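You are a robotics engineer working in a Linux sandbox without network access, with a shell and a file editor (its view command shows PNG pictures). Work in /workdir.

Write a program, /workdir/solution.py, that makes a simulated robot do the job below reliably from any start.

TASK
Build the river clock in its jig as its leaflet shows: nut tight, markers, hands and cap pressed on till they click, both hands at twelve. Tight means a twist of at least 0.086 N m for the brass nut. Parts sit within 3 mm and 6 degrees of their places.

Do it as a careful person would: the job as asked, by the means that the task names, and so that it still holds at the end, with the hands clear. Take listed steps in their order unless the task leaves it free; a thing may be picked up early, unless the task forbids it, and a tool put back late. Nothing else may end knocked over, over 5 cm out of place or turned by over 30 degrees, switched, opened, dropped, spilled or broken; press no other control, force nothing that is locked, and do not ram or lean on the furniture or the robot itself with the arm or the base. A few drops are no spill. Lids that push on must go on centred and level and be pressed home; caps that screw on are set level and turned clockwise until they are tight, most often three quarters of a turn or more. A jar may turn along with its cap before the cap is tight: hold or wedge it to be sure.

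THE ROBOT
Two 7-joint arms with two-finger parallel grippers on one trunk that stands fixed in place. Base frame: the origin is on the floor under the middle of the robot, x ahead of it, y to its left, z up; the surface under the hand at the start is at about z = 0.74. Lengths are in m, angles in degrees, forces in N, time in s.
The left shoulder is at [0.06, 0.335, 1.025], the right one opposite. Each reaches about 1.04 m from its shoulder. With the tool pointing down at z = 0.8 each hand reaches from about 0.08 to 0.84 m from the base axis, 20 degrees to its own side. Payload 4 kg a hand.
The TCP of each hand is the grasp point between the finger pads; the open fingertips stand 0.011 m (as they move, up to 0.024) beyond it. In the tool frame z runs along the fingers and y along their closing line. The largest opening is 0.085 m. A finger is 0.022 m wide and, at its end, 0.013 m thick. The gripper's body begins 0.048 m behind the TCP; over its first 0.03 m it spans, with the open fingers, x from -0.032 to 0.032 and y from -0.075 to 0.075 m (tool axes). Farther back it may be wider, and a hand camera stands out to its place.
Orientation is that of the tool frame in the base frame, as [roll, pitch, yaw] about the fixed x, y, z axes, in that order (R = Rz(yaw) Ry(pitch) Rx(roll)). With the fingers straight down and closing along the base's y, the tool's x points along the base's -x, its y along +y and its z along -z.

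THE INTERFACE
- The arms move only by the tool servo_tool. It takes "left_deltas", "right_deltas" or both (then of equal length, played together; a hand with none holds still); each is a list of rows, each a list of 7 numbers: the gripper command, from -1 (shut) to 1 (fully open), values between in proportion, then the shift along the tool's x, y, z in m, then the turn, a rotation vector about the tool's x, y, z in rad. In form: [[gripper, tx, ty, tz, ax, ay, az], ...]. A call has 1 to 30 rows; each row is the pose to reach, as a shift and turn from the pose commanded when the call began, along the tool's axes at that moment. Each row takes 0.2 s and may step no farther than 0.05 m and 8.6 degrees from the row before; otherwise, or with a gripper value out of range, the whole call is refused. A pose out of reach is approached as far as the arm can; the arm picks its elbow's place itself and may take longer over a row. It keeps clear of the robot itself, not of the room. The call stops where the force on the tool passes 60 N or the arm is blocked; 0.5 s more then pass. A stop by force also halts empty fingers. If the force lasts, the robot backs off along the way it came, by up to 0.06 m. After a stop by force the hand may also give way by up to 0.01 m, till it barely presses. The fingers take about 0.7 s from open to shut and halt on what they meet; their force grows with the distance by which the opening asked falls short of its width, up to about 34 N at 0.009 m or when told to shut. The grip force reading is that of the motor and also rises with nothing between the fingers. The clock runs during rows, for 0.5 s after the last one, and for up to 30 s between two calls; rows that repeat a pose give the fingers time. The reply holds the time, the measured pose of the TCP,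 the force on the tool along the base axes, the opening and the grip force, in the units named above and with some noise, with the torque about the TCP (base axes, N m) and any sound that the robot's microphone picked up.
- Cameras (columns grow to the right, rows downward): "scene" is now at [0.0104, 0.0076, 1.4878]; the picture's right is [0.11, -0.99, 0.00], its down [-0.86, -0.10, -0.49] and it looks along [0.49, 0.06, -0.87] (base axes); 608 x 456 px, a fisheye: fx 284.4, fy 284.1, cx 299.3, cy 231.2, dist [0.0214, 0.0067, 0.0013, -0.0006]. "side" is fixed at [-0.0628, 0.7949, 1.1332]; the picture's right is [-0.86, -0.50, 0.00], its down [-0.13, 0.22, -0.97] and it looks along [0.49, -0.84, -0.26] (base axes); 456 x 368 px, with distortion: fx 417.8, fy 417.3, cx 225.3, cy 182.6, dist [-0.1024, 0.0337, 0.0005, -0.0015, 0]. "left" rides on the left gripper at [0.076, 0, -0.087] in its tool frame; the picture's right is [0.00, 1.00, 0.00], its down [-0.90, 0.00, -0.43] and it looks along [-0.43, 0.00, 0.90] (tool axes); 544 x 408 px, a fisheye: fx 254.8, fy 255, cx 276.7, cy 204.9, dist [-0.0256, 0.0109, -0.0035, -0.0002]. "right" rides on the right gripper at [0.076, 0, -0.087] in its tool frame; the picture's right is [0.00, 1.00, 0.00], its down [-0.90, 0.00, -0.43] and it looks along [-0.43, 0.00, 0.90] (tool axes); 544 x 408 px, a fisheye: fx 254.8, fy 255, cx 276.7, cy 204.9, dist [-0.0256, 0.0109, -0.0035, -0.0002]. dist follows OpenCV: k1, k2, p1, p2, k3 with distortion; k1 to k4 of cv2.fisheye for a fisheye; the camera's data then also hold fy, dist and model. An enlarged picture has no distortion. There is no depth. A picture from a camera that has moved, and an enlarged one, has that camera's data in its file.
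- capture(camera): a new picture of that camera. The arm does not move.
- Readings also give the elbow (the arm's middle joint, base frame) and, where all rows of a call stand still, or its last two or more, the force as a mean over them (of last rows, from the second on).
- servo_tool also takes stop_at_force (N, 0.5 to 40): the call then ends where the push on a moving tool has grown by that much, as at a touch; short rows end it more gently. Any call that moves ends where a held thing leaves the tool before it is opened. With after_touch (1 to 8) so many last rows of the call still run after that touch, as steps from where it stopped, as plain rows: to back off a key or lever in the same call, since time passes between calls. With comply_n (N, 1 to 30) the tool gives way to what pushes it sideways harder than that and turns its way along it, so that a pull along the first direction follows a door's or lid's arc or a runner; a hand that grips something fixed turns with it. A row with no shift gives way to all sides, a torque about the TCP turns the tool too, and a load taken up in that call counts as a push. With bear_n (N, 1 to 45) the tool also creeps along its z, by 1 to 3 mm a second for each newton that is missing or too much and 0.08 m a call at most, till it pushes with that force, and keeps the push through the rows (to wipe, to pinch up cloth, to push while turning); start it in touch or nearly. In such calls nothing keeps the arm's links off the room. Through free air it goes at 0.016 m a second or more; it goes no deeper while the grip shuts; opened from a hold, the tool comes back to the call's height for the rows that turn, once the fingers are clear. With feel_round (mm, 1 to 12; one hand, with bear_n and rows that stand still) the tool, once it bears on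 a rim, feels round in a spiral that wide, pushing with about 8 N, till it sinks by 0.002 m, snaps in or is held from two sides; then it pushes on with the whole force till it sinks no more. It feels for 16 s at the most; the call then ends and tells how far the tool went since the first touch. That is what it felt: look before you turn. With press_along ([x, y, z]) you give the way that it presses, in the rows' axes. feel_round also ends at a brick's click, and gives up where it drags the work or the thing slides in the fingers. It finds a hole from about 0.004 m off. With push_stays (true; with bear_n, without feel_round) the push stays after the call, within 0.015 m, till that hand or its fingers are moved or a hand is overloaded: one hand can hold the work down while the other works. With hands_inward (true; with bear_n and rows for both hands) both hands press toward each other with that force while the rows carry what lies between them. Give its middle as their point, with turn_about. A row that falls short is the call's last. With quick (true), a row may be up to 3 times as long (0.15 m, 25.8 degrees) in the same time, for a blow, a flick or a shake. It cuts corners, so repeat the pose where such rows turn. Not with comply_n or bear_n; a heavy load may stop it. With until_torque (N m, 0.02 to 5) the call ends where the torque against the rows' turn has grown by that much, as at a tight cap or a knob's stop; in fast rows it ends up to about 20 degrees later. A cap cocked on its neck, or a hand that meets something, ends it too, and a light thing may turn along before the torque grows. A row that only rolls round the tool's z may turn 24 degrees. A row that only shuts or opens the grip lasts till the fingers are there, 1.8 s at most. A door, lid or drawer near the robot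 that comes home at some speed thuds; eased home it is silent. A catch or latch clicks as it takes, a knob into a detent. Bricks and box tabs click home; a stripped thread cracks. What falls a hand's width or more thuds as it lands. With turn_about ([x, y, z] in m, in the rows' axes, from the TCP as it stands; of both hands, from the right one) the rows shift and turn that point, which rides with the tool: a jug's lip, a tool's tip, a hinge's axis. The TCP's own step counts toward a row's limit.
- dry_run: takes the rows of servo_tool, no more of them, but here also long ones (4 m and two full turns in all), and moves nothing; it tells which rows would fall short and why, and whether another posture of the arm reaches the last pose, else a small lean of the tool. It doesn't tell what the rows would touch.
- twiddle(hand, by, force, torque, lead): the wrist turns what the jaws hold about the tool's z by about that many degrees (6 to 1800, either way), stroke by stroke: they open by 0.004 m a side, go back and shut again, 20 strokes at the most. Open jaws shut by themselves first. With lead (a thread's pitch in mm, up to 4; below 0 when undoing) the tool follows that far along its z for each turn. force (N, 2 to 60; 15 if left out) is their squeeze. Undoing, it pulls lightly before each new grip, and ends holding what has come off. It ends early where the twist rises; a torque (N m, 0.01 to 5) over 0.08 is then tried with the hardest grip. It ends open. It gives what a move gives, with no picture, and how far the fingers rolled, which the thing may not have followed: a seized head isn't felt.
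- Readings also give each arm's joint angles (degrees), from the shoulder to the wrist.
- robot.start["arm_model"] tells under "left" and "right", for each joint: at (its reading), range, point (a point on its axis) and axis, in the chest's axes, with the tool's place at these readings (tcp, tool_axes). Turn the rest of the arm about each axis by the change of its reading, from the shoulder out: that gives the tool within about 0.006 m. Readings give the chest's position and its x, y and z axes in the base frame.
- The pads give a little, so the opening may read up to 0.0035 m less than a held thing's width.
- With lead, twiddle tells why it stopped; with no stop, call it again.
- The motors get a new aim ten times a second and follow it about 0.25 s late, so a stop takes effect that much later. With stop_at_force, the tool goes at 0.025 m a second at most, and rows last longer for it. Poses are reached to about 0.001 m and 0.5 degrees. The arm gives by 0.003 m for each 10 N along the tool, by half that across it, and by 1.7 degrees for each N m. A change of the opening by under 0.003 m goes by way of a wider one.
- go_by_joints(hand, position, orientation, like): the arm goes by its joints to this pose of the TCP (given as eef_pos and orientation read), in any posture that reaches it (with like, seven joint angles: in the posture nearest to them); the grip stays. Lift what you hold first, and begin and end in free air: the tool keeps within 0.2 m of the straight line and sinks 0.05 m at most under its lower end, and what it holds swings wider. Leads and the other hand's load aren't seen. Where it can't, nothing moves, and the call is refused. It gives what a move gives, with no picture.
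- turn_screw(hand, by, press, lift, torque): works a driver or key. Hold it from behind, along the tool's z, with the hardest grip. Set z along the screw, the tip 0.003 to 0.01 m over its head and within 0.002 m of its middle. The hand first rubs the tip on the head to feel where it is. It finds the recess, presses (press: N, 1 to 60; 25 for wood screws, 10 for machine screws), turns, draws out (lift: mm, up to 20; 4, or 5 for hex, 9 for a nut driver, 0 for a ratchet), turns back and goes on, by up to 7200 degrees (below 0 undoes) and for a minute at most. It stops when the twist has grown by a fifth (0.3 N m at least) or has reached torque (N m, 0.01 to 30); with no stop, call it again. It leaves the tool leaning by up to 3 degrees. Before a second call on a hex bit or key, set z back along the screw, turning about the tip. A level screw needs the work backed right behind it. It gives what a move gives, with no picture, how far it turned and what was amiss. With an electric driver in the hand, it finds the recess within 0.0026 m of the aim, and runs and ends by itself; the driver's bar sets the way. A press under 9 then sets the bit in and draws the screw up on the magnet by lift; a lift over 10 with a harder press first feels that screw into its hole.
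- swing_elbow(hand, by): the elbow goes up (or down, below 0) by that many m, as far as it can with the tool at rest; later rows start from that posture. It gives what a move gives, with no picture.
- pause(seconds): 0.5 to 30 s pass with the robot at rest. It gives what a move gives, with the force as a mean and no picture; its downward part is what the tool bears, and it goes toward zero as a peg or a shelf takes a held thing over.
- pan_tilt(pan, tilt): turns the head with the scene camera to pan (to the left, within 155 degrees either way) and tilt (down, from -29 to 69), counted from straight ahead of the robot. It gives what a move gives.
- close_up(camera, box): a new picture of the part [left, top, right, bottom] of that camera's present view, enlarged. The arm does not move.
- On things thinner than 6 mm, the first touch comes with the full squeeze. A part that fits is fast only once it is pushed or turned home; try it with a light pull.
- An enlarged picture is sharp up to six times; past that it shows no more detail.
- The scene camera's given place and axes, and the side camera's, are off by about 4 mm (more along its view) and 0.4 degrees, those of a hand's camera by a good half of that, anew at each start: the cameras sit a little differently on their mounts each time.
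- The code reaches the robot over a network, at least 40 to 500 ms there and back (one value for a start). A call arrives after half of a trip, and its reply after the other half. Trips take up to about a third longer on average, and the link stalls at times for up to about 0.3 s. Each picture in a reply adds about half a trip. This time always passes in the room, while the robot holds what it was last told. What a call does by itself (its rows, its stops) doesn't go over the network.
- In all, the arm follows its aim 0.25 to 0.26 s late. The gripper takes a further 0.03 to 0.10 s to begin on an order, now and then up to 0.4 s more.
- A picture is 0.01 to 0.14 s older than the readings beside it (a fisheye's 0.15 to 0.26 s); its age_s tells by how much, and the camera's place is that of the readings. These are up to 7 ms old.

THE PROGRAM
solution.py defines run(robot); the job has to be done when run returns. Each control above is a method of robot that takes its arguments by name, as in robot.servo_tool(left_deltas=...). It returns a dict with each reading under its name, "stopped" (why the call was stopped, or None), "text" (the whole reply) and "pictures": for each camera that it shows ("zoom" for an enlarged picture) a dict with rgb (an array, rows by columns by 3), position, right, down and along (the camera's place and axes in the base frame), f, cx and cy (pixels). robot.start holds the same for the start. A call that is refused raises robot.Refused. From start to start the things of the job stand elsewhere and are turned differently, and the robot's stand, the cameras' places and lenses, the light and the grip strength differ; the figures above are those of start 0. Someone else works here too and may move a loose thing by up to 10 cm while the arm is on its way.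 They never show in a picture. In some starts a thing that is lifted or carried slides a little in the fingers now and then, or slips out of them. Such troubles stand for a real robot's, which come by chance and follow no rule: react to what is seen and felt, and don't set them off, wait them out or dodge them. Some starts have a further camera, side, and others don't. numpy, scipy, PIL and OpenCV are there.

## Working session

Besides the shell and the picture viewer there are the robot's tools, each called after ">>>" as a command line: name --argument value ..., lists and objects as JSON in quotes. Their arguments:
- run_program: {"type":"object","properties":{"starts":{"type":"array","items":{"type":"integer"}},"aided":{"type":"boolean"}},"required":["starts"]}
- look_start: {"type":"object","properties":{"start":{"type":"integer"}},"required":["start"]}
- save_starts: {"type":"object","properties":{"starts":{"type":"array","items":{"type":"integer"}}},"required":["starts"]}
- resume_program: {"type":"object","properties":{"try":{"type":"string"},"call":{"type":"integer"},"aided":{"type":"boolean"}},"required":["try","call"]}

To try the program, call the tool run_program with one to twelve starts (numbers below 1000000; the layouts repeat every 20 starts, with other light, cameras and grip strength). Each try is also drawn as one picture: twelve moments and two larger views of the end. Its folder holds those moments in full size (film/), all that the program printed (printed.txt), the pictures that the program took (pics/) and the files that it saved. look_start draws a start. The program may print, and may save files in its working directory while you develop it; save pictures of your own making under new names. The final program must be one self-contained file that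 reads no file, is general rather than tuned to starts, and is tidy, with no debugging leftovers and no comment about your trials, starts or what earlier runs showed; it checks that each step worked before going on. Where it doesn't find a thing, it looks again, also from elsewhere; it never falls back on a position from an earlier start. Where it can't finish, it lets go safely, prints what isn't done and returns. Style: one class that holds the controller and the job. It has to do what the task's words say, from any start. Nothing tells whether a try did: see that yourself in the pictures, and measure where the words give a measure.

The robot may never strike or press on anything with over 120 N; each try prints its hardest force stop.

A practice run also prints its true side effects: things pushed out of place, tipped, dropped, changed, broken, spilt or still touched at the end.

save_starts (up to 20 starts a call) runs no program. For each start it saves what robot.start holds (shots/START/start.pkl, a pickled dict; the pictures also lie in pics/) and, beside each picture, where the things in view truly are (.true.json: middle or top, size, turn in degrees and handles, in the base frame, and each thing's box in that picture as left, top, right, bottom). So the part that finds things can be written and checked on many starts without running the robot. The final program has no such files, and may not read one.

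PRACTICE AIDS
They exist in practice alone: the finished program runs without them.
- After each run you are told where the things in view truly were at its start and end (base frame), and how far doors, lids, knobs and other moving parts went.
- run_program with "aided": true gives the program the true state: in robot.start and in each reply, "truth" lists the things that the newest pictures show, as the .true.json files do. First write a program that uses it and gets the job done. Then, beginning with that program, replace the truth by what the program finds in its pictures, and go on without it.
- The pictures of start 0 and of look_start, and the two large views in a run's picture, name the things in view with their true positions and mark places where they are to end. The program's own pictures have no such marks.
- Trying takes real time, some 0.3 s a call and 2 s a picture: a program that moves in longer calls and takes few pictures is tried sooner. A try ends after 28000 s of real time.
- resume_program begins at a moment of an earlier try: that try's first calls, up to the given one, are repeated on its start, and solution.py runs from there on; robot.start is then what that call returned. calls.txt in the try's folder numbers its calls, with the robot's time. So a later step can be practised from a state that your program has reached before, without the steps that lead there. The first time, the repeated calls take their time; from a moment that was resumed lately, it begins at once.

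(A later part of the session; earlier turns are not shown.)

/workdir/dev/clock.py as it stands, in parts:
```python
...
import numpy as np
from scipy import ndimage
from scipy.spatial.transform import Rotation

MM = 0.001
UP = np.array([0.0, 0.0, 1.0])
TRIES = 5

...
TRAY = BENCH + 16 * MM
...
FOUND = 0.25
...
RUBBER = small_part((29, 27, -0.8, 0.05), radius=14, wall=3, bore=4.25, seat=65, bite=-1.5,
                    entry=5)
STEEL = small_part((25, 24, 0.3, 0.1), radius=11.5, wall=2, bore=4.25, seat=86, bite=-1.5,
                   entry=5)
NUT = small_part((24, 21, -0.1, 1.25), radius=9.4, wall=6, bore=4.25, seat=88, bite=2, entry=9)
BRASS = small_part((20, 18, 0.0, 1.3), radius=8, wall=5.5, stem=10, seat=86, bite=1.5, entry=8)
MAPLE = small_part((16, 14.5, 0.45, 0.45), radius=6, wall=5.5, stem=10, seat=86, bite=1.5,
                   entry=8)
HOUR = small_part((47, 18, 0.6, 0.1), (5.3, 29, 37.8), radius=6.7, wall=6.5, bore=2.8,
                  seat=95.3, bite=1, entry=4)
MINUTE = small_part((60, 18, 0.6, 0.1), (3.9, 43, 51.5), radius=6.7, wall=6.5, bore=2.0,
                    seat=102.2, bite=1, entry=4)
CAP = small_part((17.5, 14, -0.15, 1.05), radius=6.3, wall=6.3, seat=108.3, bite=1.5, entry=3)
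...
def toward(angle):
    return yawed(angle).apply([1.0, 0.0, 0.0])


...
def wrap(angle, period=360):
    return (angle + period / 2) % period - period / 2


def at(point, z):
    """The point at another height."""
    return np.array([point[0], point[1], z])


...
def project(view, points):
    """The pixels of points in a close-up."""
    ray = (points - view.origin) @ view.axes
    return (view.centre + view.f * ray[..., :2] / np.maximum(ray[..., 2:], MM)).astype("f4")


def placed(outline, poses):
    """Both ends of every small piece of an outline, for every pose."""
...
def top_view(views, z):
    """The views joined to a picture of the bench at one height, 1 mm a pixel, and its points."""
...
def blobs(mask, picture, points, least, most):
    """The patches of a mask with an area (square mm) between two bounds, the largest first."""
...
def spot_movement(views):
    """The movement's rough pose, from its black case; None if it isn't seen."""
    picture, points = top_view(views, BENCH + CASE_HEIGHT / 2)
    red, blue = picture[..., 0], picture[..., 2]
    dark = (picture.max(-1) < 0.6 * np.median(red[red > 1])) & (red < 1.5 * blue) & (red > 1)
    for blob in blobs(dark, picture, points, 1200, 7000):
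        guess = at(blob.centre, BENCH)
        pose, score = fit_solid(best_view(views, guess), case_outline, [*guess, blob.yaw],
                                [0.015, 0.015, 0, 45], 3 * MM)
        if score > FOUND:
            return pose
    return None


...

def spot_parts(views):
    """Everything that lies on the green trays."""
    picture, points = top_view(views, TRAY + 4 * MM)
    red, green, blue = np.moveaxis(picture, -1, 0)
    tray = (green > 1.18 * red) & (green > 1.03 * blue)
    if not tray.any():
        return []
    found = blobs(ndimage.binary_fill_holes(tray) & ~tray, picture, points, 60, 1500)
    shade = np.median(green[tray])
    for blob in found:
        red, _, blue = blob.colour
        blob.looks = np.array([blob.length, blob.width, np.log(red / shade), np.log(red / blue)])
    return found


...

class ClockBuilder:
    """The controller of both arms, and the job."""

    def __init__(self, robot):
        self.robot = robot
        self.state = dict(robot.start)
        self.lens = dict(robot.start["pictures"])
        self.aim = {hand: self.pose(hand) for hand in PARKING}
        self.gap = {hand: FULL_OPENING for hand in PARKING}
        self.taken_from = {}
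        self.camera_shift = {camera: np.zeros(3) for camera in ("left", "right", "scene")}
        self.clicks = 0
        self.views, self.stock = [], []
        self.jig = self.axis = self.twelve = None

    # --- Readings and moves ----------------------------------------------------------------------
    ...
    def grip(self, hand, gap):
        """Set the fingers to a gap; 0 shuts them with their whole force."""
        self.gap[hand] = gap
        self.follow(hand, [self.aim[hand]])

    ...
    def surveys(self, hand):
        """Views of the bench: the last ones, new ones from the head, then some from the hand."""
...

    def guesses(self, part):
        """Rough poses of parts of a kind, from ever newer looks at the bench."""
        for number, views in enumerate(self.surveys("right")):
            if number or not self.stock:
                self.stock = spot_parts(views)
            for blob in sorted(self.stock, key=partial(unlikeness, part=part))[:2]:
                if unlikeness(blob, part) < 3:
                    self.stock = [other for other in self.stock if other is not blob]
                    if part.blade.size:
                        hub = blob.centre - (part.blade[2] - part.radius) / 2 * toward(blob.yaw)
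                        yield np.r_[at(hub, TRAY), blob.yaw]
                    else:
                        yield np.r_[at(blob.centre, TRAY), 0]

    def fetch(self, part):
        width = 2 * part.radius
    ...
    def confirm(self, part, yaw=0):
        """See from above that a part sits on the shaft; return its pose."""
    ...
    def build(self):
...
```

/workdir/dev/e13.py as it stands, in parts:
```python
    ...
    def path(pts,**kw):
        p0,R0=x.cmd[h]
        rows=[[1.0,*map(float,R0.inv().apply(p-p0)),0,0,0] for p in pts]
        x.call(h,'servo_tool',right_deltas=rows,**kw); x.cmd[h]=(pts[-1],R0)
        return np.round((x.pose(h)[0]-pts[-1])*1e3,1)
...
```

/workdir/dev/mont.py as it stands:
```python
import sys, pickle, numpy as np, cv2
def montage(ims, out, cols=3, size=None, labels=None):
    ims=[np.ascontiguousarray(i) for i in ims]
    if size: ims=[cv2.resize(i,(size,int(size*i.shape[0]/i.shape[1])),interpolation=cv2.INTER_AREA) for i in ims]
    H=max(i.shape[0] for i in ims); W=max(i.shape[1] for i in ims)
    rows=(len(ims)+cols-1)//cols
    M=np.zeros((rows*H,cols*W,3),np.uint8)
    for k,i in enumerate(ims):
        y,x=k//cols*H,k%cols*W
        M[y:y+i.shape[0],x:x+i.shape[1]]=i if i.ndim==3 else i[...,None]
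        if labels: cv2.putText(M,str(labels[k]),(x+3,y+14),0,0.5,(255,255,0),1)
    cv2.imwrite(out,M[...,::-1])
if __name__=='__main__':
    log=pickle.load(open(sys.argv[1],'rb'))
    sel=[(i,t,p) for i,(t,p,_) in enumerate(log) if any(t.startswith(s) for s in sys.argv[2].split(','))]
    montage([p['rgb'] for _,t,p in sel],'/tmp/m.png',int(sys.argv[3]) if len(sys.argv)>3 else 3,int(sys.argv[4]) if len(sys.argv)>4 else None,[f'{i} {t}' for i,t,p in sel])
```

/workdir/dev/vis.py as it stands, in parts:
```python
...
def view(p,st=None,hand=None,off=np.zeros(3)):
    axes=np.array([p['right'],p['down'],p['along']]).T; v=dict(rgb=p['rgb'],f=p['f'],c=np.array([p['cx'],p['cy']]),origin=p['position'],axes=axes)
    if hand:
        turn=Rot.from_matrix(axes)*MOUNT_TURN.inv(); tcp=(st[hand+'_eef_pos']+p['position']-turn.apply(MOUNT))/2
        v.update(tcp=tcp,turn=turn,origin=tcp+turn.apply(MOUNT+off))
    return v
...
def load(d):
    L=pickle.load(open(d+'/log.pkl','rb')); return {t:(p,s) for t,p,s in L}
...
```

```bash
                        yield np.r_[at(hub, TRAY), blob.yaw]
                    else:
                        yield np.r_[at(blob.centre, TRAY), 0]

    def fetch(self, part):
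        width = 2 * part.radius
        for guess in self.guesses(part):
            yaw = guess[3] if part.blade.size else 90 if part.stem else 120
            self.travel("right", guess[:3] + 0.055 * UP, tool(yaw), width + 0.011)
            pose, score = self.see(part, guess, 0.01, 12)
            if score < FOUND:
                continue
            place = pose[:3] + (part.bite + fingertip(width)) * UP
            turn = tool(pose[3] if part.blade.size else yaw)
            if not self.settle("right", place, turn, stop_at_force=8):
                if self.height("right") > place[2] + 2 * MM:
                    raise RuntimeError("the fingers met something on their way down")
            self.take("right", width)
            return
        raise RuntimeError("it isn't to be seen")

    def see(self, part, guess, span, turn):
        """The pose of a small part near a guess, and its score."""
        guess = np.array(guess)
        reach = part.blade[2] / 2 if part.blade.size else 0
        view = self.look("right", guess[:3] + reach * toward(guess[3]), 0.04 + reach / 2)
        self.view = view
        return fit_solid(view, partial(part_outline, part), guess,
                         [span, span, 0, turn if part.blade.size else 0], 1.5 * MM)

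    def offer(self, part, target, yaw):
        """Carry a part over its target; return the TCP's place for its seat."""
        width = 2 * part.radius
        if not self.holds("right", width):
            self.fetch(part)
        drop = self.taken_from["right"][0][0][2] - TRAY
        underside = (FACE + part.stem if part.stem else SHAFT_TIP) + 0.016
        self.travel("right", at(target, underside + drop), tool(yaw))
        if not self.holds("right", width):
            raise RuntimeError("it slipped out of the fingers")
        tcp, turn = self.pose("right")
        held, score = self.see(part, [*(tcp + turn.apply(drop * UP)), yaw], 4 * MM, 10)
        offset = at(held[:3] - self.view.tcp, 0) if score > FOUND else np.zeros(3)
        if part.blade.size and score > FOUND:
            self.move("right", self.aim["right"][0], yawed(yaw - held[3]) * self.aim["right"][1])
        return at(target, part.seat + drop) - offset

    def release(self, part):
        self.grip("right", 2 * part.radius + 5.5 * MM)

    def confirm(self, part, yaw=0):
        """See from above that a part sits on the shaft; return its pose."""
        self.rise("right", SHAFT_TIP + 0.03)
        self.gap["right"] = 2 * part.radius + 0.02
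        self.settle("right", at(self.axis, SHAFT_TIP + 0.035))
        pose, score = self.see(part, [*at(self.axis, part.seat), yaw], 4 * MM, 12)
        if score < 0.6 * FOUND or apart(pose, self.axis) > 2.5 * MM:
            raise RuntimeError("it doesn't sit on the shaft")
        return pose

    def set_washer(self, part):
        self.lower("right", self.offer(part, self.axis, 90), part.entry)
        self.release(part)
        self.confirm(part)

    def set_nut(self):
        self.lower("right", self.offer(NUT, self.axis, 130), NUT.entry)
        self.feel("right", 6)
        for _ in range(2):
            place, turn = self.aim["right"]
            self.follow("right", line((place, turn), (place, yawed(-70) * turn), MM), bear_n=4)
            self.aim["right"] = self.pose("right")
        for _ in range(6):
            reply = self.call("twiddle", hand="right", by=720, force=15, torque=NUT_TORQUE,
                              lead=NUT_LEAD)
            self.aim["right"], self.gap["right"] = self.pose("right"), self.state["right_opening"]
            if "rose to the torque" in reply["text"]:
                break
        else:
            raise RuntimeError("it doesn't come tight")
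        self.confirm(NUT)

    def click(self, part, place):
        """Press a held part home until it clicks, and let go of it."""
        clicks = self.clicks
        self.lower("right", place, part.entry)
        if self.clicks == clicks:
            self.probe("right", at(self.aim["right"][0], place[2] - 9 * MM), 15, 1.5 * MM)
        self.release(part)
        if self.clicks == clicks:
            here = self.aim["right"][0]
            self.shift("right", 0.016 * UP, step=5 * MM)
            self.grip("right", 2 * part.bore + MM if part.bore else 0)
            self.probe("right", at(here, part.seat + part.wall + fingertip(0) - 0.01), 20, 1.5 * MM)
        if self.clicks == clicks:
            raise RuntimeError("it didn't click")

    def set_marker(self, hour):
        part = MAPLE if hour % 3 else BRASS
        hole = at(self.axis + HOUR_RADIUS * toward(self.twelve - 30 * hour), FACE)
        place = self.offer(part, hole, 90)
        seen, score = fit(self.view, arc(hole_radius(hour), 0), [*hole, 0], [4 * MM, 4 * MM, 0, 0], MM)
        if score > FOUND:
            place += seen[:3] - hole
            self.twelve += wrap(bearing(seen[:3] - self.axis) - bearing(hole - self.axis)) / 2
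        self.click(part, place)

    def set_hand(self, part):
        twelve = (self.twelve + self.jig[3]) / 2
        self.click(part, self.offer(part, self.axis, twelve))
        pose = self.confirm(part, twelve)
        if abs(pose[3] - twelve) > 4:
            raise RuntimeError("it doesn't point to twelve")

    def set_cap(self):
        self.click(CAP, self.offer(CAP, self.axis, 90))
        self.confirm(CAP)

    # --- The job ---------------------------------------------------------------------------------

    def steps(self):
        return [
            ("finding the jig", self.prepare),
            ("movement", self.set_movement),
            ("movement check", self.check_movement),
            ("rubber washer", partial(self.set_washer, RUBBER)),
            ("dial", self.set_dial),
            ("dial check", self.check_dial),
            ("steel washer", partial(self.set_washer, STEEL)),
            ("nut", self.set_nut),
            ("dial check", self.check_dial),
            *((f"marker {hour}", partial(self.set_marker, hour))
              for hour in (12, 3, 6, 9, 1, 2, 4, 5, 7, 8, 10, 11)),
            ("dial check", partial(self.check_dial, False)),
            ("hour hand", partial(self.set_hand, HOUR)),
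            ("minute hand", partial(self.set_hand, MINUTE)),
            ("cap", self.set_cap),
        ]

    def attempt(self, name, step):
        """Do a step, anew if it goes wrong; whether it worked."""
        for _ in range(TRIES):
            try:
                step()
                return True
            except (RuntimeError, self.robot.Refused) as trouble:
                print(f"{name}: {trouble}")
        return False

    def clear_away(self, hand):
        self.put_back(hand)
        self.park(hand)

    def build(self):
        steps = self.steps()
        while steps and self.attempt(*steps[0]):
            steps.pop(0)
        for hand in ("right", "left"):
            self.attempt(f"clearing the {hand} hand", partial(self.clear_away, hand))
        if steps:
            print("Not done:", ", ".join(name for name, _ in steps))
        else:
            print("The clock is built.")


def run(robot):
    ClockBuilder(robot).build()
E
cat > /tmp/a.py <<'E'
import sys,time; sys.path.insert(0,'dev')
import vis
from clock import *
print((CAMERA_TURN.inv()*vis.MOUNT_TURN).magnitude())
def V(v): return SimpleNamespace(rgb=v['rgb'],f=v['f'],centre=v['c'],axes=v['axes'],origin=v['origin'])
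np.set_printoptions(precision=4,suppress=True)
import clock
f0=clock.fit; last=[]
def f(*a): r=f0(*a); last.append(round(r[1],2)); return r
clock.fit=f
for d in vis.RUNS:
    L=vis.load(d); T=L['truth'][1]; views=[V(vis.view(L[k][0])) for k in ('sceneL','sceneR')]
    print(d)
    for n,fn in (('jig',spot_jig),('mov',spot_movement),('dial',spot_dial)):
        last.clear(); t=time.time(); r=fn(views); print(' ',n,r,last,round(time.time()-t,1))
    print('  truth',T['clock movement'][0]['centre'],T['clock movement'][0]['yaw'],T['river dial'][0]['centre'],T['river dial'][0]['yaw']+90)
    v=V(vis.view(*L['jig'],'left')); print('  jigfine',f0(v,jig_outline(),[.455,.08,BENCH,3],[0.025, 0.025, 0, 5], 3 * MM))
    st=spot_parts(views); print('  ',len(st),[np.round(sorted(unlikeness(b,p) for b in st)[k-1:k+1],1) for p,k in ((RUBBER,1),(STEEL,1),(NUT,1),(BRASS,4),(MAPLE,8),(HOUR,1),(MINUTE,1),(CAP,1))])
E
python3 /tmp/a.py
```

```text
2.7755575615628914e-17
runs/021_start11
  jig [ 0.4671  0.0733  0.74   -0.7971] [0.44] 0.9
  mov [ 0.3607  0.2195  0.74   -5.7291] [0.14, 0.21, 0.64, 0.64] 1.0
  dial [ 0.497   0.4082  0.808  33.9   ] [0.37, 0.46] 0.9
  truth [0.357, 0.216, 0.772] -95.0 [0.495, 0.409, 0.799] 34.0
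  jigfine (array([ 0.464 ,  0.0693,  0.74  , -0.3153]), 0.4844370186328888)
   18 [array([0. , 3.8]), array([0.2, 3.2]), array([0.4, 1.4]), array([1. , 1.5]), array([0.7, 2.2]), array([0.6, 3.3]), array([0.5, 3.5]), array([0.6, 1. ])]
runs/021_start13
  jig [ 0.4641  0.0674  0.74   -0.1144] [0.45] 0.6
  mov [  0.3782   0.2306   0.74   -22.0813] [0.61, 0.61] 0.6
  dial [ 0.5507  0.2697  0.808  24.8282] [0.36, 0.44] 0.8
  truth [0.378, 0.235, 0.772] -112.0 [0.557, 0.276, 0.799] 25.0
  jigfine (array([ 0.4659,  0.0704,  0.74  , -0.0602]), 0.4832970201969147)
   18 [array([1. , 3.6]), array([0.5, 3.3]), array([0.8, 2. ]), array([1.4, 1.5]), array([0.8, 2.2]), array([0.7, 2.9]), array([0.7, 3.7]), array([0.8, 0.8])]
runs/021_start14
  jig [0.4609 0.0708 0.74   0.0959] [0.44] 0.6
  mov [  0.526   -0.3261   0.74   -97.8195] [0.32, 0.32] 0.5
  dial [  0.5715   0.3835   0.808  -22.4408] [0.39, 0.39] 0.8
  truth [0.4, 0.274, 0.772] -72.0 [0.581, 0.38, 0.799] -23.0
  jigfine (array([ 0.4659,  0.0736,  0.74  , -0.2303]), 0.4986642897129059)
   18 [array([0.8, 3.8]), array([0.6, 3.2]), array([0.6, 1.1]), array([0.8, 1.1]), array([1.2, 2.7]), array([0.6, 3.5]), array([0.6, 3.3]), array([0.5, 1.5])]
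runs/021_start18
  jig [ 0.4616  0.0704  0.74   -0.249 ] [0.44] 0.6
  mov [  0.4571   0.2266   0.74   -34.992 ] [0.1, 0.1, 0.6, 0.6] 0.9
  dial [ 0.5007  0.4038  0.808  20.3718] [0.38, 0.45] 0.8
  truth [0.459, 0.226, 0.772] -125.0 [0.507, 0.406, 0.799] 21.0
  jigfine (array([0.4632, 0.0701, 0.74  , 0.0248]), 0.44794273376464844)
   18 [array([0.3, 3.9]), array([0.4, 3.4]), array([0.3, 1.5]), array([0.8, 1.2]), array([0.6, 2.4]), array([0.6, 3.1]), array([0.6, 3.8]), array([0.5, 0.9])]
runs/021_start2
  jig [0.4616 0.0643 0.74   0.0655] [0.46] 0.6
  mov [ 0.3847  0.2543  0.74   14.0362] [0.09, 0.09, 0.59, 0.59] 0.9
  dial [  0.5879   0.2821   0.808  -10.1859] [0.36, 0.38] 0.8
  truth [0.388, 0.263, 0.772] -76.0 [0.599, 0.29, 0.799] -10.0
  jigfine (array([ 0.467 ,  0.0699,  0.74  , -0.0602]), 0.4915812909603119)
   18 [array([0.8, 3.8]), array([0.8, 3.6]), array([0.9, 2. ]), array([1.2, 1.3]), array([0.7, 2.4]), array([0.7, 3.1]), array([0.7, 3.7]), array([0.6, 0.6])]
runs/021_start3
  jig [0.4777 0.0709 0.74   0.1097] [0.41] 0.6
  mov [  0.4435   0.2219   0.74   -34.4322] [0.61, 0.61] 0.7
  dial [  0.4218   0.4275   0.808  -34.0592] [0.36, 0.38] 1.0
  truth [0.432, 0.22, 0.772] -125.0 [0.416, 0.421, 0.799] -34.0
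  jigfine (array([ 0.4655,  0.0686,  0.74  , -0.1453]), 0.4640834927558899)
   18 [array([0.3, 3.6]), array([0.3, 3.2]), array([0.6, 1.6]), array([1.2, 1.4]), array([0.7, 2.4]), array([0.5, 3.1]), array([0.6, 3.5]), array([0.5, 1.1])]
runs/021_start5
  jig [ 0.466   0.0706  0.74   -0.0703] [0.44] 0.6
  mov [ 0.5865 -0.2734  0.74   67.2224] [0.28, 0.27] 0.5
  dial [  0.5449   0.2724   0.808  -29.4437] [0.38, 0.42] 0.9
  truth [0.377, 0.261, 0.772] -109.0 [0.549, 0.27, 0.799] -30.0
  jigfine (array([0.4632, 0.0701, 0.74  , 0.1098]), 0.45912158489227295)
   18 [array([0.6, 3.7]), array([0.5, 3.2]), array([0.3, 1.2]), array([0.8, 1.4]), array([0.8, 2.6]), array([0.6, 3.7]), array([0.8, 3. ]), array([0.6, 1.3])]
```

```bash
cd /workdir && python3 - <<'E'
s=open('dev/clock.py').read()
def rep(a,b,n=1):
    global s
    assert s.count(a)==n,(a,s.count(a)); s=s.replace(a,b)
rep('''from scipy import ndimage
''','''from scipy import ndimage
from scipy.optimize import linear_sum_assignment
''')
rep('''    red, blue = picture[..., 0], picture[..., 2]
    dark = (picture.max(-1) < 0.6 * np.median(red[red > 1])) & (red < 1.5 * blue) & (red > 1)
''','''    soft = cv2.blur(picture, (3, 3))
    most, least = soft.max(-1), soft.min(-1)
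    dark = (most < 0.6 * np.median(most[most > 2])) & (most < 1.5 * least) & (most > 2)
''')
rep('''                                [0.015, 0.015, 0, 45], 3 * MM)
        if score > FOUND:''','''                                [0.015, 0.015, 0, 45], 3 * MM)
        if score > 1.4 * FOUND:''')
a=s.index('def spot_parts'); b=s.index('class ClockBuilder')
s=s[:a]+'''def spot_parts(views, parts):
    """Pairs of a part and its rough pose, for those of the parts that lie on the green trays."""
    picture, points = top_view(views, TRAY + 4 * MM)
    red, green, blue = np.moveaxis(picture, -1, 0)
    tray = (green > 1.18 * red) & (green > 1.03 * blue)
    found = blobs(ndimage.binary_fill_holes(tray) & ~tray, picture, points, 60, 1500)
    if not found:
        return []
    shade = np.median(green[tray])
    looks = np.array([[blob.length, blob.width, np.log(blob.colour[0] / shade),
                       np.log(blob.colour[0] / blob.colour[2])] for blob in found])
    unlike = np.array([np.linalg.norm((looks - part.looks) / [4, 4, 0.3, 0.3], axis=1)
                       for part in parts]).clip(0, 3)
    pairs = []
    for row, column in zip(*linear_sum_assignment(unlike ** 2)):
        part, blob = parts[row], found[column]
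        if unlike[row, column] < 3:
            to_hub = (part.radius - part.blade[2]) / 2 if part.blade.size else 0
            pairs.append((part, np.r_[at(blob.centre + to_hub * toward(blob.yaw), TRAY), blob.yaw]))
    return pairs


'''+s[b:]
a=s.index('    def guesses'); b=s.index('    def fetch(self')
s=s[:a]+'''    def guesses(self, part):
        """Rough poses of a loose part, from ever newer looks at the bench."""
        for number, views in enumerate(self.surveys("right")):
            if number or not self.stock:
                self.stock = spot_parts(views, self.loose)
            for index, (kind, pose) in enumerate(self.stock):
                if kind is part:
                    del self.stock[index]
                    yield pose
                    break

    def used(self, part):
        del self.loose[[kind is part for kind in self.loose].index(True)]

'''+s[b:]
rep('''        self.views, self.stock = [], []
''','''        self.views, self.stock = [], []
        self.loose = [RUBBER, STEEL, NUT, *[BRASS] * 4, *[MAPLE] * 8, HOUR, MINUTE, CAP]
''')
rep('''        self.grip("right", 2 * part.radius + 5.5 * MM)
''','''        self.grip("right", 2 * part.radius + 5.5 * MM)
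        self.used(part)
''')
rep('''        self.confirm(NUT)
''','''        self.used(NUT)
        self.confirm(NUT)
''')
rep("TRIES = 5","TRIES = 3")
rep("(RuntimeError, self.robot.Refused)","(RuntimeError, self.robot.Refused)")
open('dev/clock.py','w').write(s)
E
cat > dev/wrap.py <<'E'


# ================= development wrapper =================
import pickle as _pk, sys as _sys, traceback as _tb, re as _re
_LOG = open('trace.txt', 'w'); _OV = []; _N = [0]; _STEP = ['']
def _log(*a): print(*a, file=_LOG); _LOG.flush()
def _r(v, k=1000): return '[' + ' '.join(f'{x*k:.1f}' for x in v) + ']'
_fit = fit
def fit(view, outline, guess, spans, step):
    pose, score = _fit(view, outline, guess, spans, step)
    f = _sys._getframe(1); name = f.f_code.co_name
    if name == 'fit_solid':
        if 'finer' not in f.f_locals: return pose, score
        guess = f.f_locals['guess']; f = f.f_back; name = f.f_code.co_name
    if name in ('see', 'fit_dial'): name += '<' + f.f_back.f_code.co_name
    _log(f'    FIT#{len(_OV)} {name} score {score:.2f} at {_r(pose[:3])} yaw {pose[3]:.1f} d {_r(pose[:3]-np.array(guess)[:3])} {pose[3]-guess[3]:.1f}')
    uv = project(view, placed(outline, np.array([pose])))[0, :, 0]
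    c = (uv.min(0)+uv.max(0))/2; r = np.ptp(uv, axis=0).max()*0.75+25
    A = np.array([[160/r, 0, 160-160/r*c[0]], [0, 160/r, 160-160/r*c[1]]])
    im = cv2.warpAffine(view.rgb, A, (320, 320), flags=cv2.INTER_AREA)
    for p in uv @ A[:, :2].T + A[:, 2]: cv2.circle(im, tuple(np.round(p*16).astype(int)), 14, (255, 0, 255), -1, cv2.LINE_AA, 4)
    _OV.append((f'{len(_OV)} {_STEP[0]} {name.split("<")[-1]} {score:.2f}', cv2.imencode('.jpg', im[..., ::-1])[1].tobytes()))
    return pose, score
_NAMES = {id(v): k for k, v in list(globals().items()) if isinstance(v, SimpleNamespace)}
class Logged(ClockBuilder):
    seen = []
    def call(self, control, **kw):
        _N[0] += 1; reply = super().call(control, **kw)
        if 't' in reply and control != 'dry_run':
            h = kw.get('hand') or ('left' if 'left_deltas' in kw else 'right'); s = self.state
            f = _sys._getframe(1); names = []
            while f and f.f_code.co_name != 'attempt': names.append(f.f_code.co_name); f = f.f_back
            extra = [l[:110] for l in reply['text'].split('\n') if not l.startswith(('t:', 'left_', 'right_', 'chest', 'head', 'stops so far', 'truth'))]
            extra = [_re.sub(r'the force on the tool changed.*', 'touch', e).replace('the commanded pose is now', '') for e in extra if e]
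            o = s[h+'_orientation']
            _log(f"{_N[0]} t{s['t']} {'<'.join([n for n in names if n not in ('follow','move')][:2])} {h[0]} {_r(s[h+'_eef_pos'])} {o[0]%360:.1f},{o[1]:.1f},{o[2]:.1f} F{_r(s[h+'_ft_force'],1)} op{s[h+'_opening']*1000:.1f}", *extra, *([s[h+'_joint angles']] if h == 'left' and abs(o[0]) < 120 else []))
        return reply
    def look(self, camera, point, half):
        v = super().look(camera, point, half)
        self.seen.append((_N[0], _STEP[0], {k: x for k, x in vars(v).items() if k != 'rgb'})); return v
    def steps(self):
        return [(n, s, i) for i, (n, s) in enumerate(super().steps())][FIRST:LAST] and [(n, s) for n, s in super().steps()][FIRST:LAST]
    def attempt(self, name, step):
        self.count = getattr(self, 'count', -1) + 1; _STEP[0] = name
        d = {k: v for k, v in vars(self).items() if k not in ('robot', 'lens', 'views', 'view', 'loose', 'stock')}
        d['state'] = {k: v for k, v in self.state.items() if k not in ('pictures', 'truth')}
        d['loose'] = [_NAMES[id(p)] for p in self.loose]; d['stock'] = [(_NAMES[id(p)], q) for p, q in self.stock]
        STATES[self.count] = (_N[0], _pk.dumps(d))
        _log(f'== step {self.count} {name} after call {_N[0]}')
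        def traced():
            try: step()
            except Exception as e: _log('!! ', name, repr(e)); raise
        return super().attempt(name, traced)
STATES = {}
def run(robot):
    if RESUME:
        old = _pk.load(open(RESUME, 'rb')); b = Logged.__new__(Logged); _N[0], d = old['states'][FIRST]; vars(b).update(_pk.loads(d))
        b.robot, b.lens, b.views = robot, old['lens'], [SimpleNamespace(**v) for v in old['views']]; b.count -= 1
        b.loose = [globals()[n] for n in b.loose]; b.stock = [(globals()[n], q) for n, q in b.stock]
    else: b = Logged(robot)
    try: b.build()
    except Exception: print(_tb.format_exc()[-900:])
    print('t', b.state.get('t'), 'calls', _N[0])
    _pk.dump(dict(states=STATES, lens=b.lens, views=[vars(v) for v in b.views], ov=_OV, seen=b.seen), open('dev.pkl', 'wb'))
E
cat > dev/mk.py <<'E'
"""mk.py [first] [last] [resume run folder]: build the logged solution.py"""
import sys,pickle,os
a=sys.argv[1:]+[None]*3
first=int(a[0] or 0); last=int(a[1]) if a[1] and a[1]!='-' else None; res=a[2] and f'/workdir/runs/{a[2]}/dev.pkl'
extra=open(os.environ['EXTRA']).read() if 'EXTRA' in os.environ else ''
open('/workdir/solution.py','w').write(open('/workdir/dev/clock.py').read()+f'\nFIRST, LAST, RESUME = {first}, {last}, {res!r}\n'+open('/workdir/dev/wrap.py').read()+extra)
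if res: print('call',pickle.load(open(res,'rb'))['states'][first][0])
E
cat > dev/ov.py <<'E'
"""ov.py run pattern [cols] [size]: montage of the fit overlays"""
import sys,pickle,re,cv2,numpy as np,glob
sys.path.insert(0,'/workdir/dev')
from mont import montage
sel=[]
for d in sorted(glob.glob(f'/workdir/runs/{sys.argv[1]}')):
    sel+=[(d.split('start')[-1]+':'+n,b) for n,b in pickle.load(open(d+'/dev.pkl','rb'))['ov'] if re.search(sys.argv[2],n)]
print(len(sel))
montage([cv2.imdecode(np.frombuffer(b,'u1'),1)[...,::-1] for _,b in sel],'/tmp/m.png',int(sys.argv[3]) if len(sys.argv)>3 else 5,int(sys.argv[4]) if len(sys.argv)>4 else None,[n for n,_ in sel])
E
sed -i 's/return \[(n, s, i) for i, (n, s) in enumerate(super().steps())\]\[FIRST:LAST\] and \[(n, s) for n, s in super().steps()\]\[FIRST:LAST\]/return super().steps()[FIRST:LAST]/' dev/wrap.py
python3 - <<'E'
import sys,time; sys.path.insert(0,'/workdir/dev')
import os; os.chdir('/workdir')
import vis
from clock import *
def V(v): return SimpleNamespace(rgb=v['rgb'],f=v['f'],centre=v['c'],axes=v['axes'],origin=v['origin'])
np.set_printoptions(precision=3,suppress=True)
for d in vis.RUNS:
    L=vis.load(d); T=L['truth'][1]; views=[V(vis.view(L[k][0])) for k in ('sceneL','sceneR')]
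    st=spot_parts(views,[RUBBER, STEEL, NUT, *[BRASS] * 4, *[MAPLE] * 8, HOUR, MINUTE, CAP])
    print(spot_movement(views),T['clock movement'][0]['centre'],len(st),[p[:2] for _,p in st[:3]],st[-1][1][:2],st[-3][1])
E
python3 dev/mk.py 0 9
```

```text
[ 0.361  0.22   0.74  -5.711] [0.357, 0.216, 0.772] 18 [array([ 0.589, -0.103]), array([ 0.525, -0.102]), array([ 0.591, -0.158])] [ 0.527 -0.158] [ 0.525 -0.227  0.756  0.   ]
[  0.378   0.231   0.74  -22.081] [0.378, 0.235, 0.772] 18 [array([ 0.588, -0.094]), array([ 0.524, -0.103]), array([ 0.598, -0.149])] [ 0.534 -0.157] [ 0.542 -0.226  0.756  5.194]
[ 0.395  0.274  0.74  18.435] [0.4, 0.274, 0.772] 18 [array([ 0.617, -0.15 ]), array([ 0.554, -0.14 ]), array([ 0.611, -0.206])] [ 0.547 -0.195] [ 0.535 -0.264  0.756 -5.194]
[  0.457   0.227   0.74  -34.992] [0.459, 0.226, 0.772] 18 [array([ 0.567, -0.116]), array([ 0.503, -0.115]), array([ 0.568, -0.172])] [ 0.504 -0.171] [ 0.501 -0.24   0.756  0.   ]
[ 0.385  0.254  0.74  14.036] [0.388, 0.263, 0.772] 18 [array([ 0.548, -0.149]), array([ 0.494, -0.181]), array([ 0.579, -0.198])] [ 0.523 -0.229] [ 0.557 -0.289  0.756 27.646]
[  0.444   0.222   0.74  -34.287] [0.432, 0.22, 0.772] 18 [array([ 0.623, -0.12 ]), array([ 0.558, -0.118]), array([ 0.624, -0.176])] [ 0.557 -0.174] [ 0.554 -0.244  0.756  0.   ]
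[  0.378   0.261   0.74  -19.01 ] [0.377, 0.261, 0.772] 18 [array([ 0.669, -0.15 ]), array([ 0.611, -0.126]), array([ 0.651, -0.202])] [ 0.592 -0.176] [  0.563  -0.241   0.756 -20.225]
```

```bash
cd /workdir && python3 dev/mk.py 0 7
```

```text
(no output)
```

>>> run_program --starts '[2]'

```text
start 2: the program ran to its end; ended at 177 s after 71 calls; force stops 0; side effects: none; picture: runs/022_start2/film.png
truly, at the start (base frame, m): clock movement middle [0.388, 0.263, 0.772], turned -76.0 degrees; river dial middle [0.599, 0.29, 0.799], turned -100.0 degrees; rubber washer middle [0.554, -0.144, 0.757], turned -60.0 degrees; steel washer middle [0.499, -0.176, 0.757], turned -60.0 degrees; brass hour marker middle [0.36, -0.106, 0.755], turned -85.0 degrees; maple hour marker middle [0.364, -0.143, 0.755], turned -85.0 degrees; maple hour marker middle [0.367, -0.181, 0.755], turned -85.0 degrees; brass hour marker middle [0.37, -0.219, 0.755], turned -85.0 degrees; maple hour marker middle [0.374, -0.257, 0.755], turned -85.0 degrees; maple hour marker middle [0.377, -0.295, 0.755], turned -85.0 degrees; brass hour marker middle [0.402, -0.102, 0.755], turned -85.0 degrees; maple hour marker middle [0.405, -0.14, 0.755], turned -85.0 degrees; maple hour marker middle [0.409, -0.177, 0.755], turned -85.0 degrees; brass hour marker middle [0.412, -0.215, 0.755], turned -85.0 degrees; maple hour marker middle [0.416, -0.253, 0.755], turned -85.0 degrees; maple hour marker middle [0.419, -0.291, 0.755], turned -85.0 degrees
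truly, at the end (base frame, m): clock movement middle [0.465, 0.07, 0.821], turned -91.0 degrees; river dial middle [0.599, 0.29, 0.799], turned -100.0 degrees; rubber washer middle [0.731, 0.038, 0.741], turned 82.0 degrees; steel washer middle [0.499, -0.176, 0.757], turned -60.0 degrees; brass hour marker middle [0.36, -0.106, 0.755], turned -85.0 degrees; maple hour marker middle [0.364, -0.143, 0.755], turned -85.0 degrees; maple hour marker middle [0.367, -0.181, 0.755], turned -85.0 degrees; brass hour marker middle [0.37, -0.219, 0.755], turned -85.0 degrees; maple hour marker middle [0.374, -0.257, 0.755], turned -85.0 degrees; maple hour marker middle [0.377, -0.295, 0.755], turned -85.0 degrees; brass hour marker middle [0.402, -0.102, 0.755], turned -85.0 degrees; maple hour marker middle [0.405, -0.14, 0.755], turned -85.0 degrees; maple hour marker middle [0.409, -0.177, 0.755], turned -85.0 degrees; brass hour marker middle [0.412, -0.215, 0.755], turned -85.0 degrees; maple hour marker middle [0.416, -0.253, 0.755], turned -85.0 degrees; maple hour marker middle [0.419, -0.291, 0.755], turned -85.0 degrees
movement: it didn't go down to its seat
movement: it didn't go down to its seat
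rubber washer: the right arm: stopped in row 7 (right hand): the held thing left the tool; the commanded pose is now the measured one
rubber washer: it isn't to be seen
rubber washer: it isn't to be seen
Not done: rubber washer, dial, dial check, steel washer
t 177.0 calls 71
```

```bash
cd /workdir && cut -c1-200 runs/022_start2/trace.txt; python3 dev/ov.py 022_start2 . 6 260
```

```text
== step 0 finding the jig after call 0
1 t2.7 prepare<traced l [419.6 420.4 1039.9] 180.1,0.0,-90.0 F[0.5 0.7 0.4] op85.0
2 t7.0 prepare<traced r [449.1 -270.2 1039.3] 180.1,-0.2,90.3 F[0.1 0.3 -0.2] op85.1
3 t8.3 prepare<traced r [449.1 -270.1 1039.3] 180.1,-0.2,90.3 F[-0.3 -0.1 0.5] op85.1
    FIT#0 spot_jig score 0.50 at [461.5 64.2 740.0] yaw 0.0 d [0.0 -0.8 0.0] 0.1
8 t14.6 settle<travel l [462.2 139.3 919.0] 179.6,0.0,-90.1 F[0.2 0.3 -0.6] op85.0 left joints allow a turn about the tool's z of: [170.0, -300.0]
10 t16.2 grip<calibrate l [462.4 139.3 919.0] 179.6,0.0,-90.1 F[0.2 -0.7 0.1] op60.3 left joints allow a turn about the tool's z of: [170.0, -300.0]
    FIT#1 calibrate score 0.36 at [0.3 -2.3 -0.4] yaw 0.0 d [0.3 -2.3 -0.4] 0.0
12 t18.2 grip<calibrate l [462.4 139.3 919.0] 179.6,0.0,-90.1 F[-0.6 0.0 -0.9] op30.5 left joints allow a turn about the tool's z of: [170.0, -300.0]
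    FIT#2 calibrate score 0.42 at [-0.7 -2.8 0.4] yaw 0.0 d [-0.7 -2.8 0.4] 0.0
    FIT#3 prepare score 0.49 at [465.8 69.1 740.0] yaw -0.0 d [4.3 4.9 0.0] -0.1
== step 1 movement after call 14
    FIT#4 spot_movement score 0.61 at [389.2 259.6 740.0] yaw 14.0 d [-1.1 -1.5 0.0] 0.0
    FIT#5 fit_dial<spot_dial score 0.35 at [591.7 287.3 808.0] yaw 0.0 d [-4.1 1.1 0.0] 0.0
    FIT#6 fit_dial<spot_dial score 0.37 at [592.0 287.0 808.0] yaw -10.2 d [0.3 -0.3 0.0] -10.2
15 t24.8 settle<travel l [388.1 258.6 840.1] 180.1,0.0,-75.9 F[0.1 0.1 0.3] op75.5 left joints allow a turn about the tool's z of: [180.0, -310.0]
    FIT#7 fetch_movement score 0.39 at [389.0 261.5 740.0] yaw 14.6 d [-0.3 1.9 0.0] 0.6
17 t29.9 settle<fetch_movement l [389.0 262.5 768.1] 180.3,0.0,-75.5 F[-0.2 0.0 0.4] op75.5 left joints allow a turn about the tool's z of: [180.0, -310.0]
18 t32.0 grip<take l [388.9 262.5 768.3] 180.3,0.1,-75.6 F[-0.4 0.3 0.0] op56.0 left joints allow a turn about the tool's z of: [180.0, -310.0]
19 t33.7 shift<fetch_movement l [388.7 261.3 790.2] 180.3,0.0,-75.5 F[-0.5 0.3 0.9] op56.0 left joints allow a turn about the tool's z of: [180.0, -310.0]
20 t36.2 rise<travel l [390.9 261.8 914.0] 180.0,-0.1,-75.4 F[-0.2 0.6 -1.2] op56.0 left joints allow a turn about the tool's z of: [190.0, -320.0]
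21 t39.8 settle<travel l [466.2 68.9 855.2] 179.7,-0.1,-90.2 F[-0.7 -0.2 -0.7] op56.0 left joints allow a turn about the tool's z of: [170.0, -280.0]
22 t43.9 probe<lower l [466.3 69.3 821.6] 179.8,-0.1,-90.1 F[0.5 -0.2 0.0] op56.0 left joints allow a turn about the tool's z of: [170.0, -280.0] stopped in row 16 (left hand): touch
23 t61.5 feel<lower l [464.2 69.7 818.0] 180.5,-1.2,-91.4 F[-0.5 -10.0 6.1] op56.0 left joints allow a turn about the tool's z of: [170.0, -290.0] the left tool went since the first touch: [-0.0008, 0
!!  movement RuntimeError("it didn't go down to its seat")
24 t63.6 rise<travel l [465.9 79.1 904.4] 180.1,-0.6,-90.6 F[0.3 -0.1 -1.1] op56.0 left joints allow a turn about the tool's z of: [170.0, -290.0]
25 t66.2 settle<travel l [465.1 78.3 845.9] 180.1,-0.6,-90.6 F[-0.6 -0.8 0.3] op56.0 left joints allow a turn about the tool's z of: [170.0, -290.0]
26 t69.5 probe<lower l [464.9 68.3 822.9] 180.1,-0.6,-90.6 F[-0.2 0.4 0.5] op56.0 left joints allow a turn about the tool's z of: [170.0, -280.0] stopped in row 12 (left hand): touch
27 t87.3 feel<lower l [466.1 68.2 816.8] 180.1,0.1,-91.5 F[-0.2 -0.1 7.4] op56.0 left joints allow a turn about the tool's z of: [170.0, -290.0] the left tool went since the first touch: [-0.0004, 0.0
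!!  movement RuntimeError("it didn't go down to its seat")
28 t89.4 rise<travel l [465.5 69.4 905.2] 179.8,0.3,-91.6 F[0.9 0.9 -0.5] op56.0 left joints allow a turn about the tool's z of: [170.0, -290.0]
29 t92.0 settle<travel l [464.3 70.7 845.2] 179.7,0.9,-91.1 F[0.0 0.2 -0.5] op56.0 left joints allow a turn about the tool's z of: [170.0, -280.0]
30 t95.7 probe<lower l [465.5 68.5 818.2] 179.8,0.8,-91.1 F[-0.3 0.4 1.6] op56.0 left joints allow a turn about the tool's z of: [170.0, -280.0] stopped in row 14 (left hand): touch
31 t96.8 grip<set_movement l [465.7 67.2 818.2] 179.8,0.8,-91.1 F[0.0 -0.1 0.4] op68.6 left joints allow a turn about the tool's z of: [170.0, -280.0]
32 t99.0 rise<park l [465.1 69.5 914.9] 179.8,0.8,-91.1 F[-0.3 0.8 -0.7] op68.6 left joints allow a turn about the tool's z of: [170.0, -280.0]
33 t101.9 park<set_movement l [418.2 418.8 1040.3] 180.0,0.1,-90.1 F[0.1 -1.2 0.4] op68.6 left joints allow a turn about the tool's z of: [70.0, -290.0]
== step 2 movement check after call 33
34 t105.8 settle<travel r [468.0 -6.6 919.0] 179.9,0.1,89.9 F[0.5 -0.1 0.7] op85.1 right joints allow a turn about the tool's z of: [270.0, -170.0]
36 t107.4 grip<calibrate r [467.9 -6.6 919.1] 179.9,0.1,89.9 F[-0.3 0.1 0.0] op60.3 right joints allow a turn about the tool's z of: [270.0, -170.0]
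    FIT#8 calibrate score 0.40 at [-0.7 0.2 3.0] yaw 0.0 d [-0.7 0.2 3.0] 0.0
38 t109.4 grip<calibrate r [467.9 -6.6 919.1] 179.9,0.1,89.9 F[-0.7 0.0 0.9] op30.2 right joints allow a turn about the tool's z of: [270.0, -170.0]
    FIT#9 calibrate score 0.33 at [-0.4 0.5 1.9] yaw 0.0 d [-0.4 0.5 1.9] 0.0
    FIT#10 check_movement score 0.62 at [465.7 70.1 789.0] yaw -0.4 d [-0.1 1.0 0.0] -0.4
== step 3 rubber washer after call 40
41 t117.6 settle<travel r [550.6 -144.3 810.6] 180.1,0.1,120.0 F[-0.7 0.0 -0.1] op39.4 right joints allow a turn about the tool's z of: [320.0, -120.0]
    FIT#11 see<fetch score 0.48 at [552.7 -144.0 756.0] yaw 0.0 d [0.2 0.0 0.0] 0.0
43 t121.0 settle<fetch r [553.1 -144.4 777.7] 180.0,0.1,120.0 F[-0.1 -0.5 -1.6] op39.4 right joints allow a turn about the tool's z of: [320.0, -120.0]
44 t122.4 grip<take r [553.1 -144.4 778.1] 180.0,0.1,120.0 F[-0.5 0.0 0.7] op27.6 right joints allow a turn about the tool's z of: [320.0, -120.0]
45 t124.7 rise<travel r [552.0 -145.4 915.3] 180.0,0.1,120.0 F[0.0 0.3 0.4] op27.6 right joints allow a turn about the tool's z of: [320.0, -120.0]
46 t126.8 settle<travel r [469.7 53.6 914.8] 180.2,-0.1,92.1 F[-1.0 1.3 -0.5] op0.0 right joints allow a turn about the tool's z of: [260.0, -160.0] heard: thud stopped in row 7 (right hand): the held
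!!  rubber washer RuntimeError('the right arm: stopped in row 7 (right hand): the held thing left the tool; the commanded pose is now the measured one')
47 t129.5 park<surveys r [452.3 -272.0 1043.3] 180.0,-0.1,90.3 F[0.0 0.1 0.7] op0.0 right joints allow a turn about the tool's z of: [270.0, -100.0]
51 t136.8 settle<travel r [403.1 -378.2 1058.2] 180.1,0.0,90.3 F[-0.1 0.3 0.1] op0.0 right joints allow a turn about the tool's z of: [270.0, -80.0]
53 t140.3 settle<travel r [549.4 -375.7 1056.1] 179.9,0.0,89.9 F[0.2 -0.5 0.0] op0.0 right joints allow a turn about the tool's z of: [320.0, -90.0]
55 t144.2 settle<travel r [550.6 -154.6 1055.0] 180.0,0.0,89.9 F[-0.1 0.2 -0.6] op0.0 right joints allow a turn about the tool's z of: [280.0, -120.0]
57 t147.7 settle<travel r [400.1 -155.5 1054.1] 180.0,0.0,89.9 F[-0.5 -0.2 0.1] op0.0 right joints allow a turn about the tool's z of: [240.0, -120.0]
!!  rubber washer RuntimeError("it isn't to be seen")
59 t152.5 park<surveys r [448.9 -272.5 1041.0] 180.0,0.0,89.9 F[0.1 -1.1 -0.6] op0.0 right joints allow a turn about the tool's z of: [270.0, -100.0]
63 t162.2 settle<travel r [401.2 -375.7 1057.6] 180.0,0.0,89.9 F[-0.5 -0.4 0.3] op0.0 right joints allow a turn about the tool's z of: [270.0, -70.0]
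65 t165.9 settle<travel r [548.8 -376.1 1055.4] 180.0,0.0,90.4 F[-0.7 0.3 0.4] op0.0 right joints allow a turn about the tool's z of: [320.0, -90.0]
67 t169.9 settle<travel r [549.2 -153.9 1054.7] 180.1,0.2,89.8 F[-0.3 0.5 0.8] op0.0 right joints allow a turn about the tool's z of: [280.0, -110.0]
69 t173.5 settle<travel r [401.4 -158.4 1055.5] 180.0,0.1,90.3 F[-0.6 0.2 0.0] op0.0 right joints allow a turn about the tool's z of: [250.0, -110.0]
!!  rubber washer RuntimeError("it isn't to be seen")
== step 4 clearing the right hand after call 70
71 t177.0 park<clear_away r [448.0 -270.9 1041.1] 180.0,-0.2,89.9 F[0.6 0.1 -0.3] op0.0 right joints allow a turn about the tool's z of: [320.0, -90.0]
== step 5 clearing the left hand after call 71
12
```

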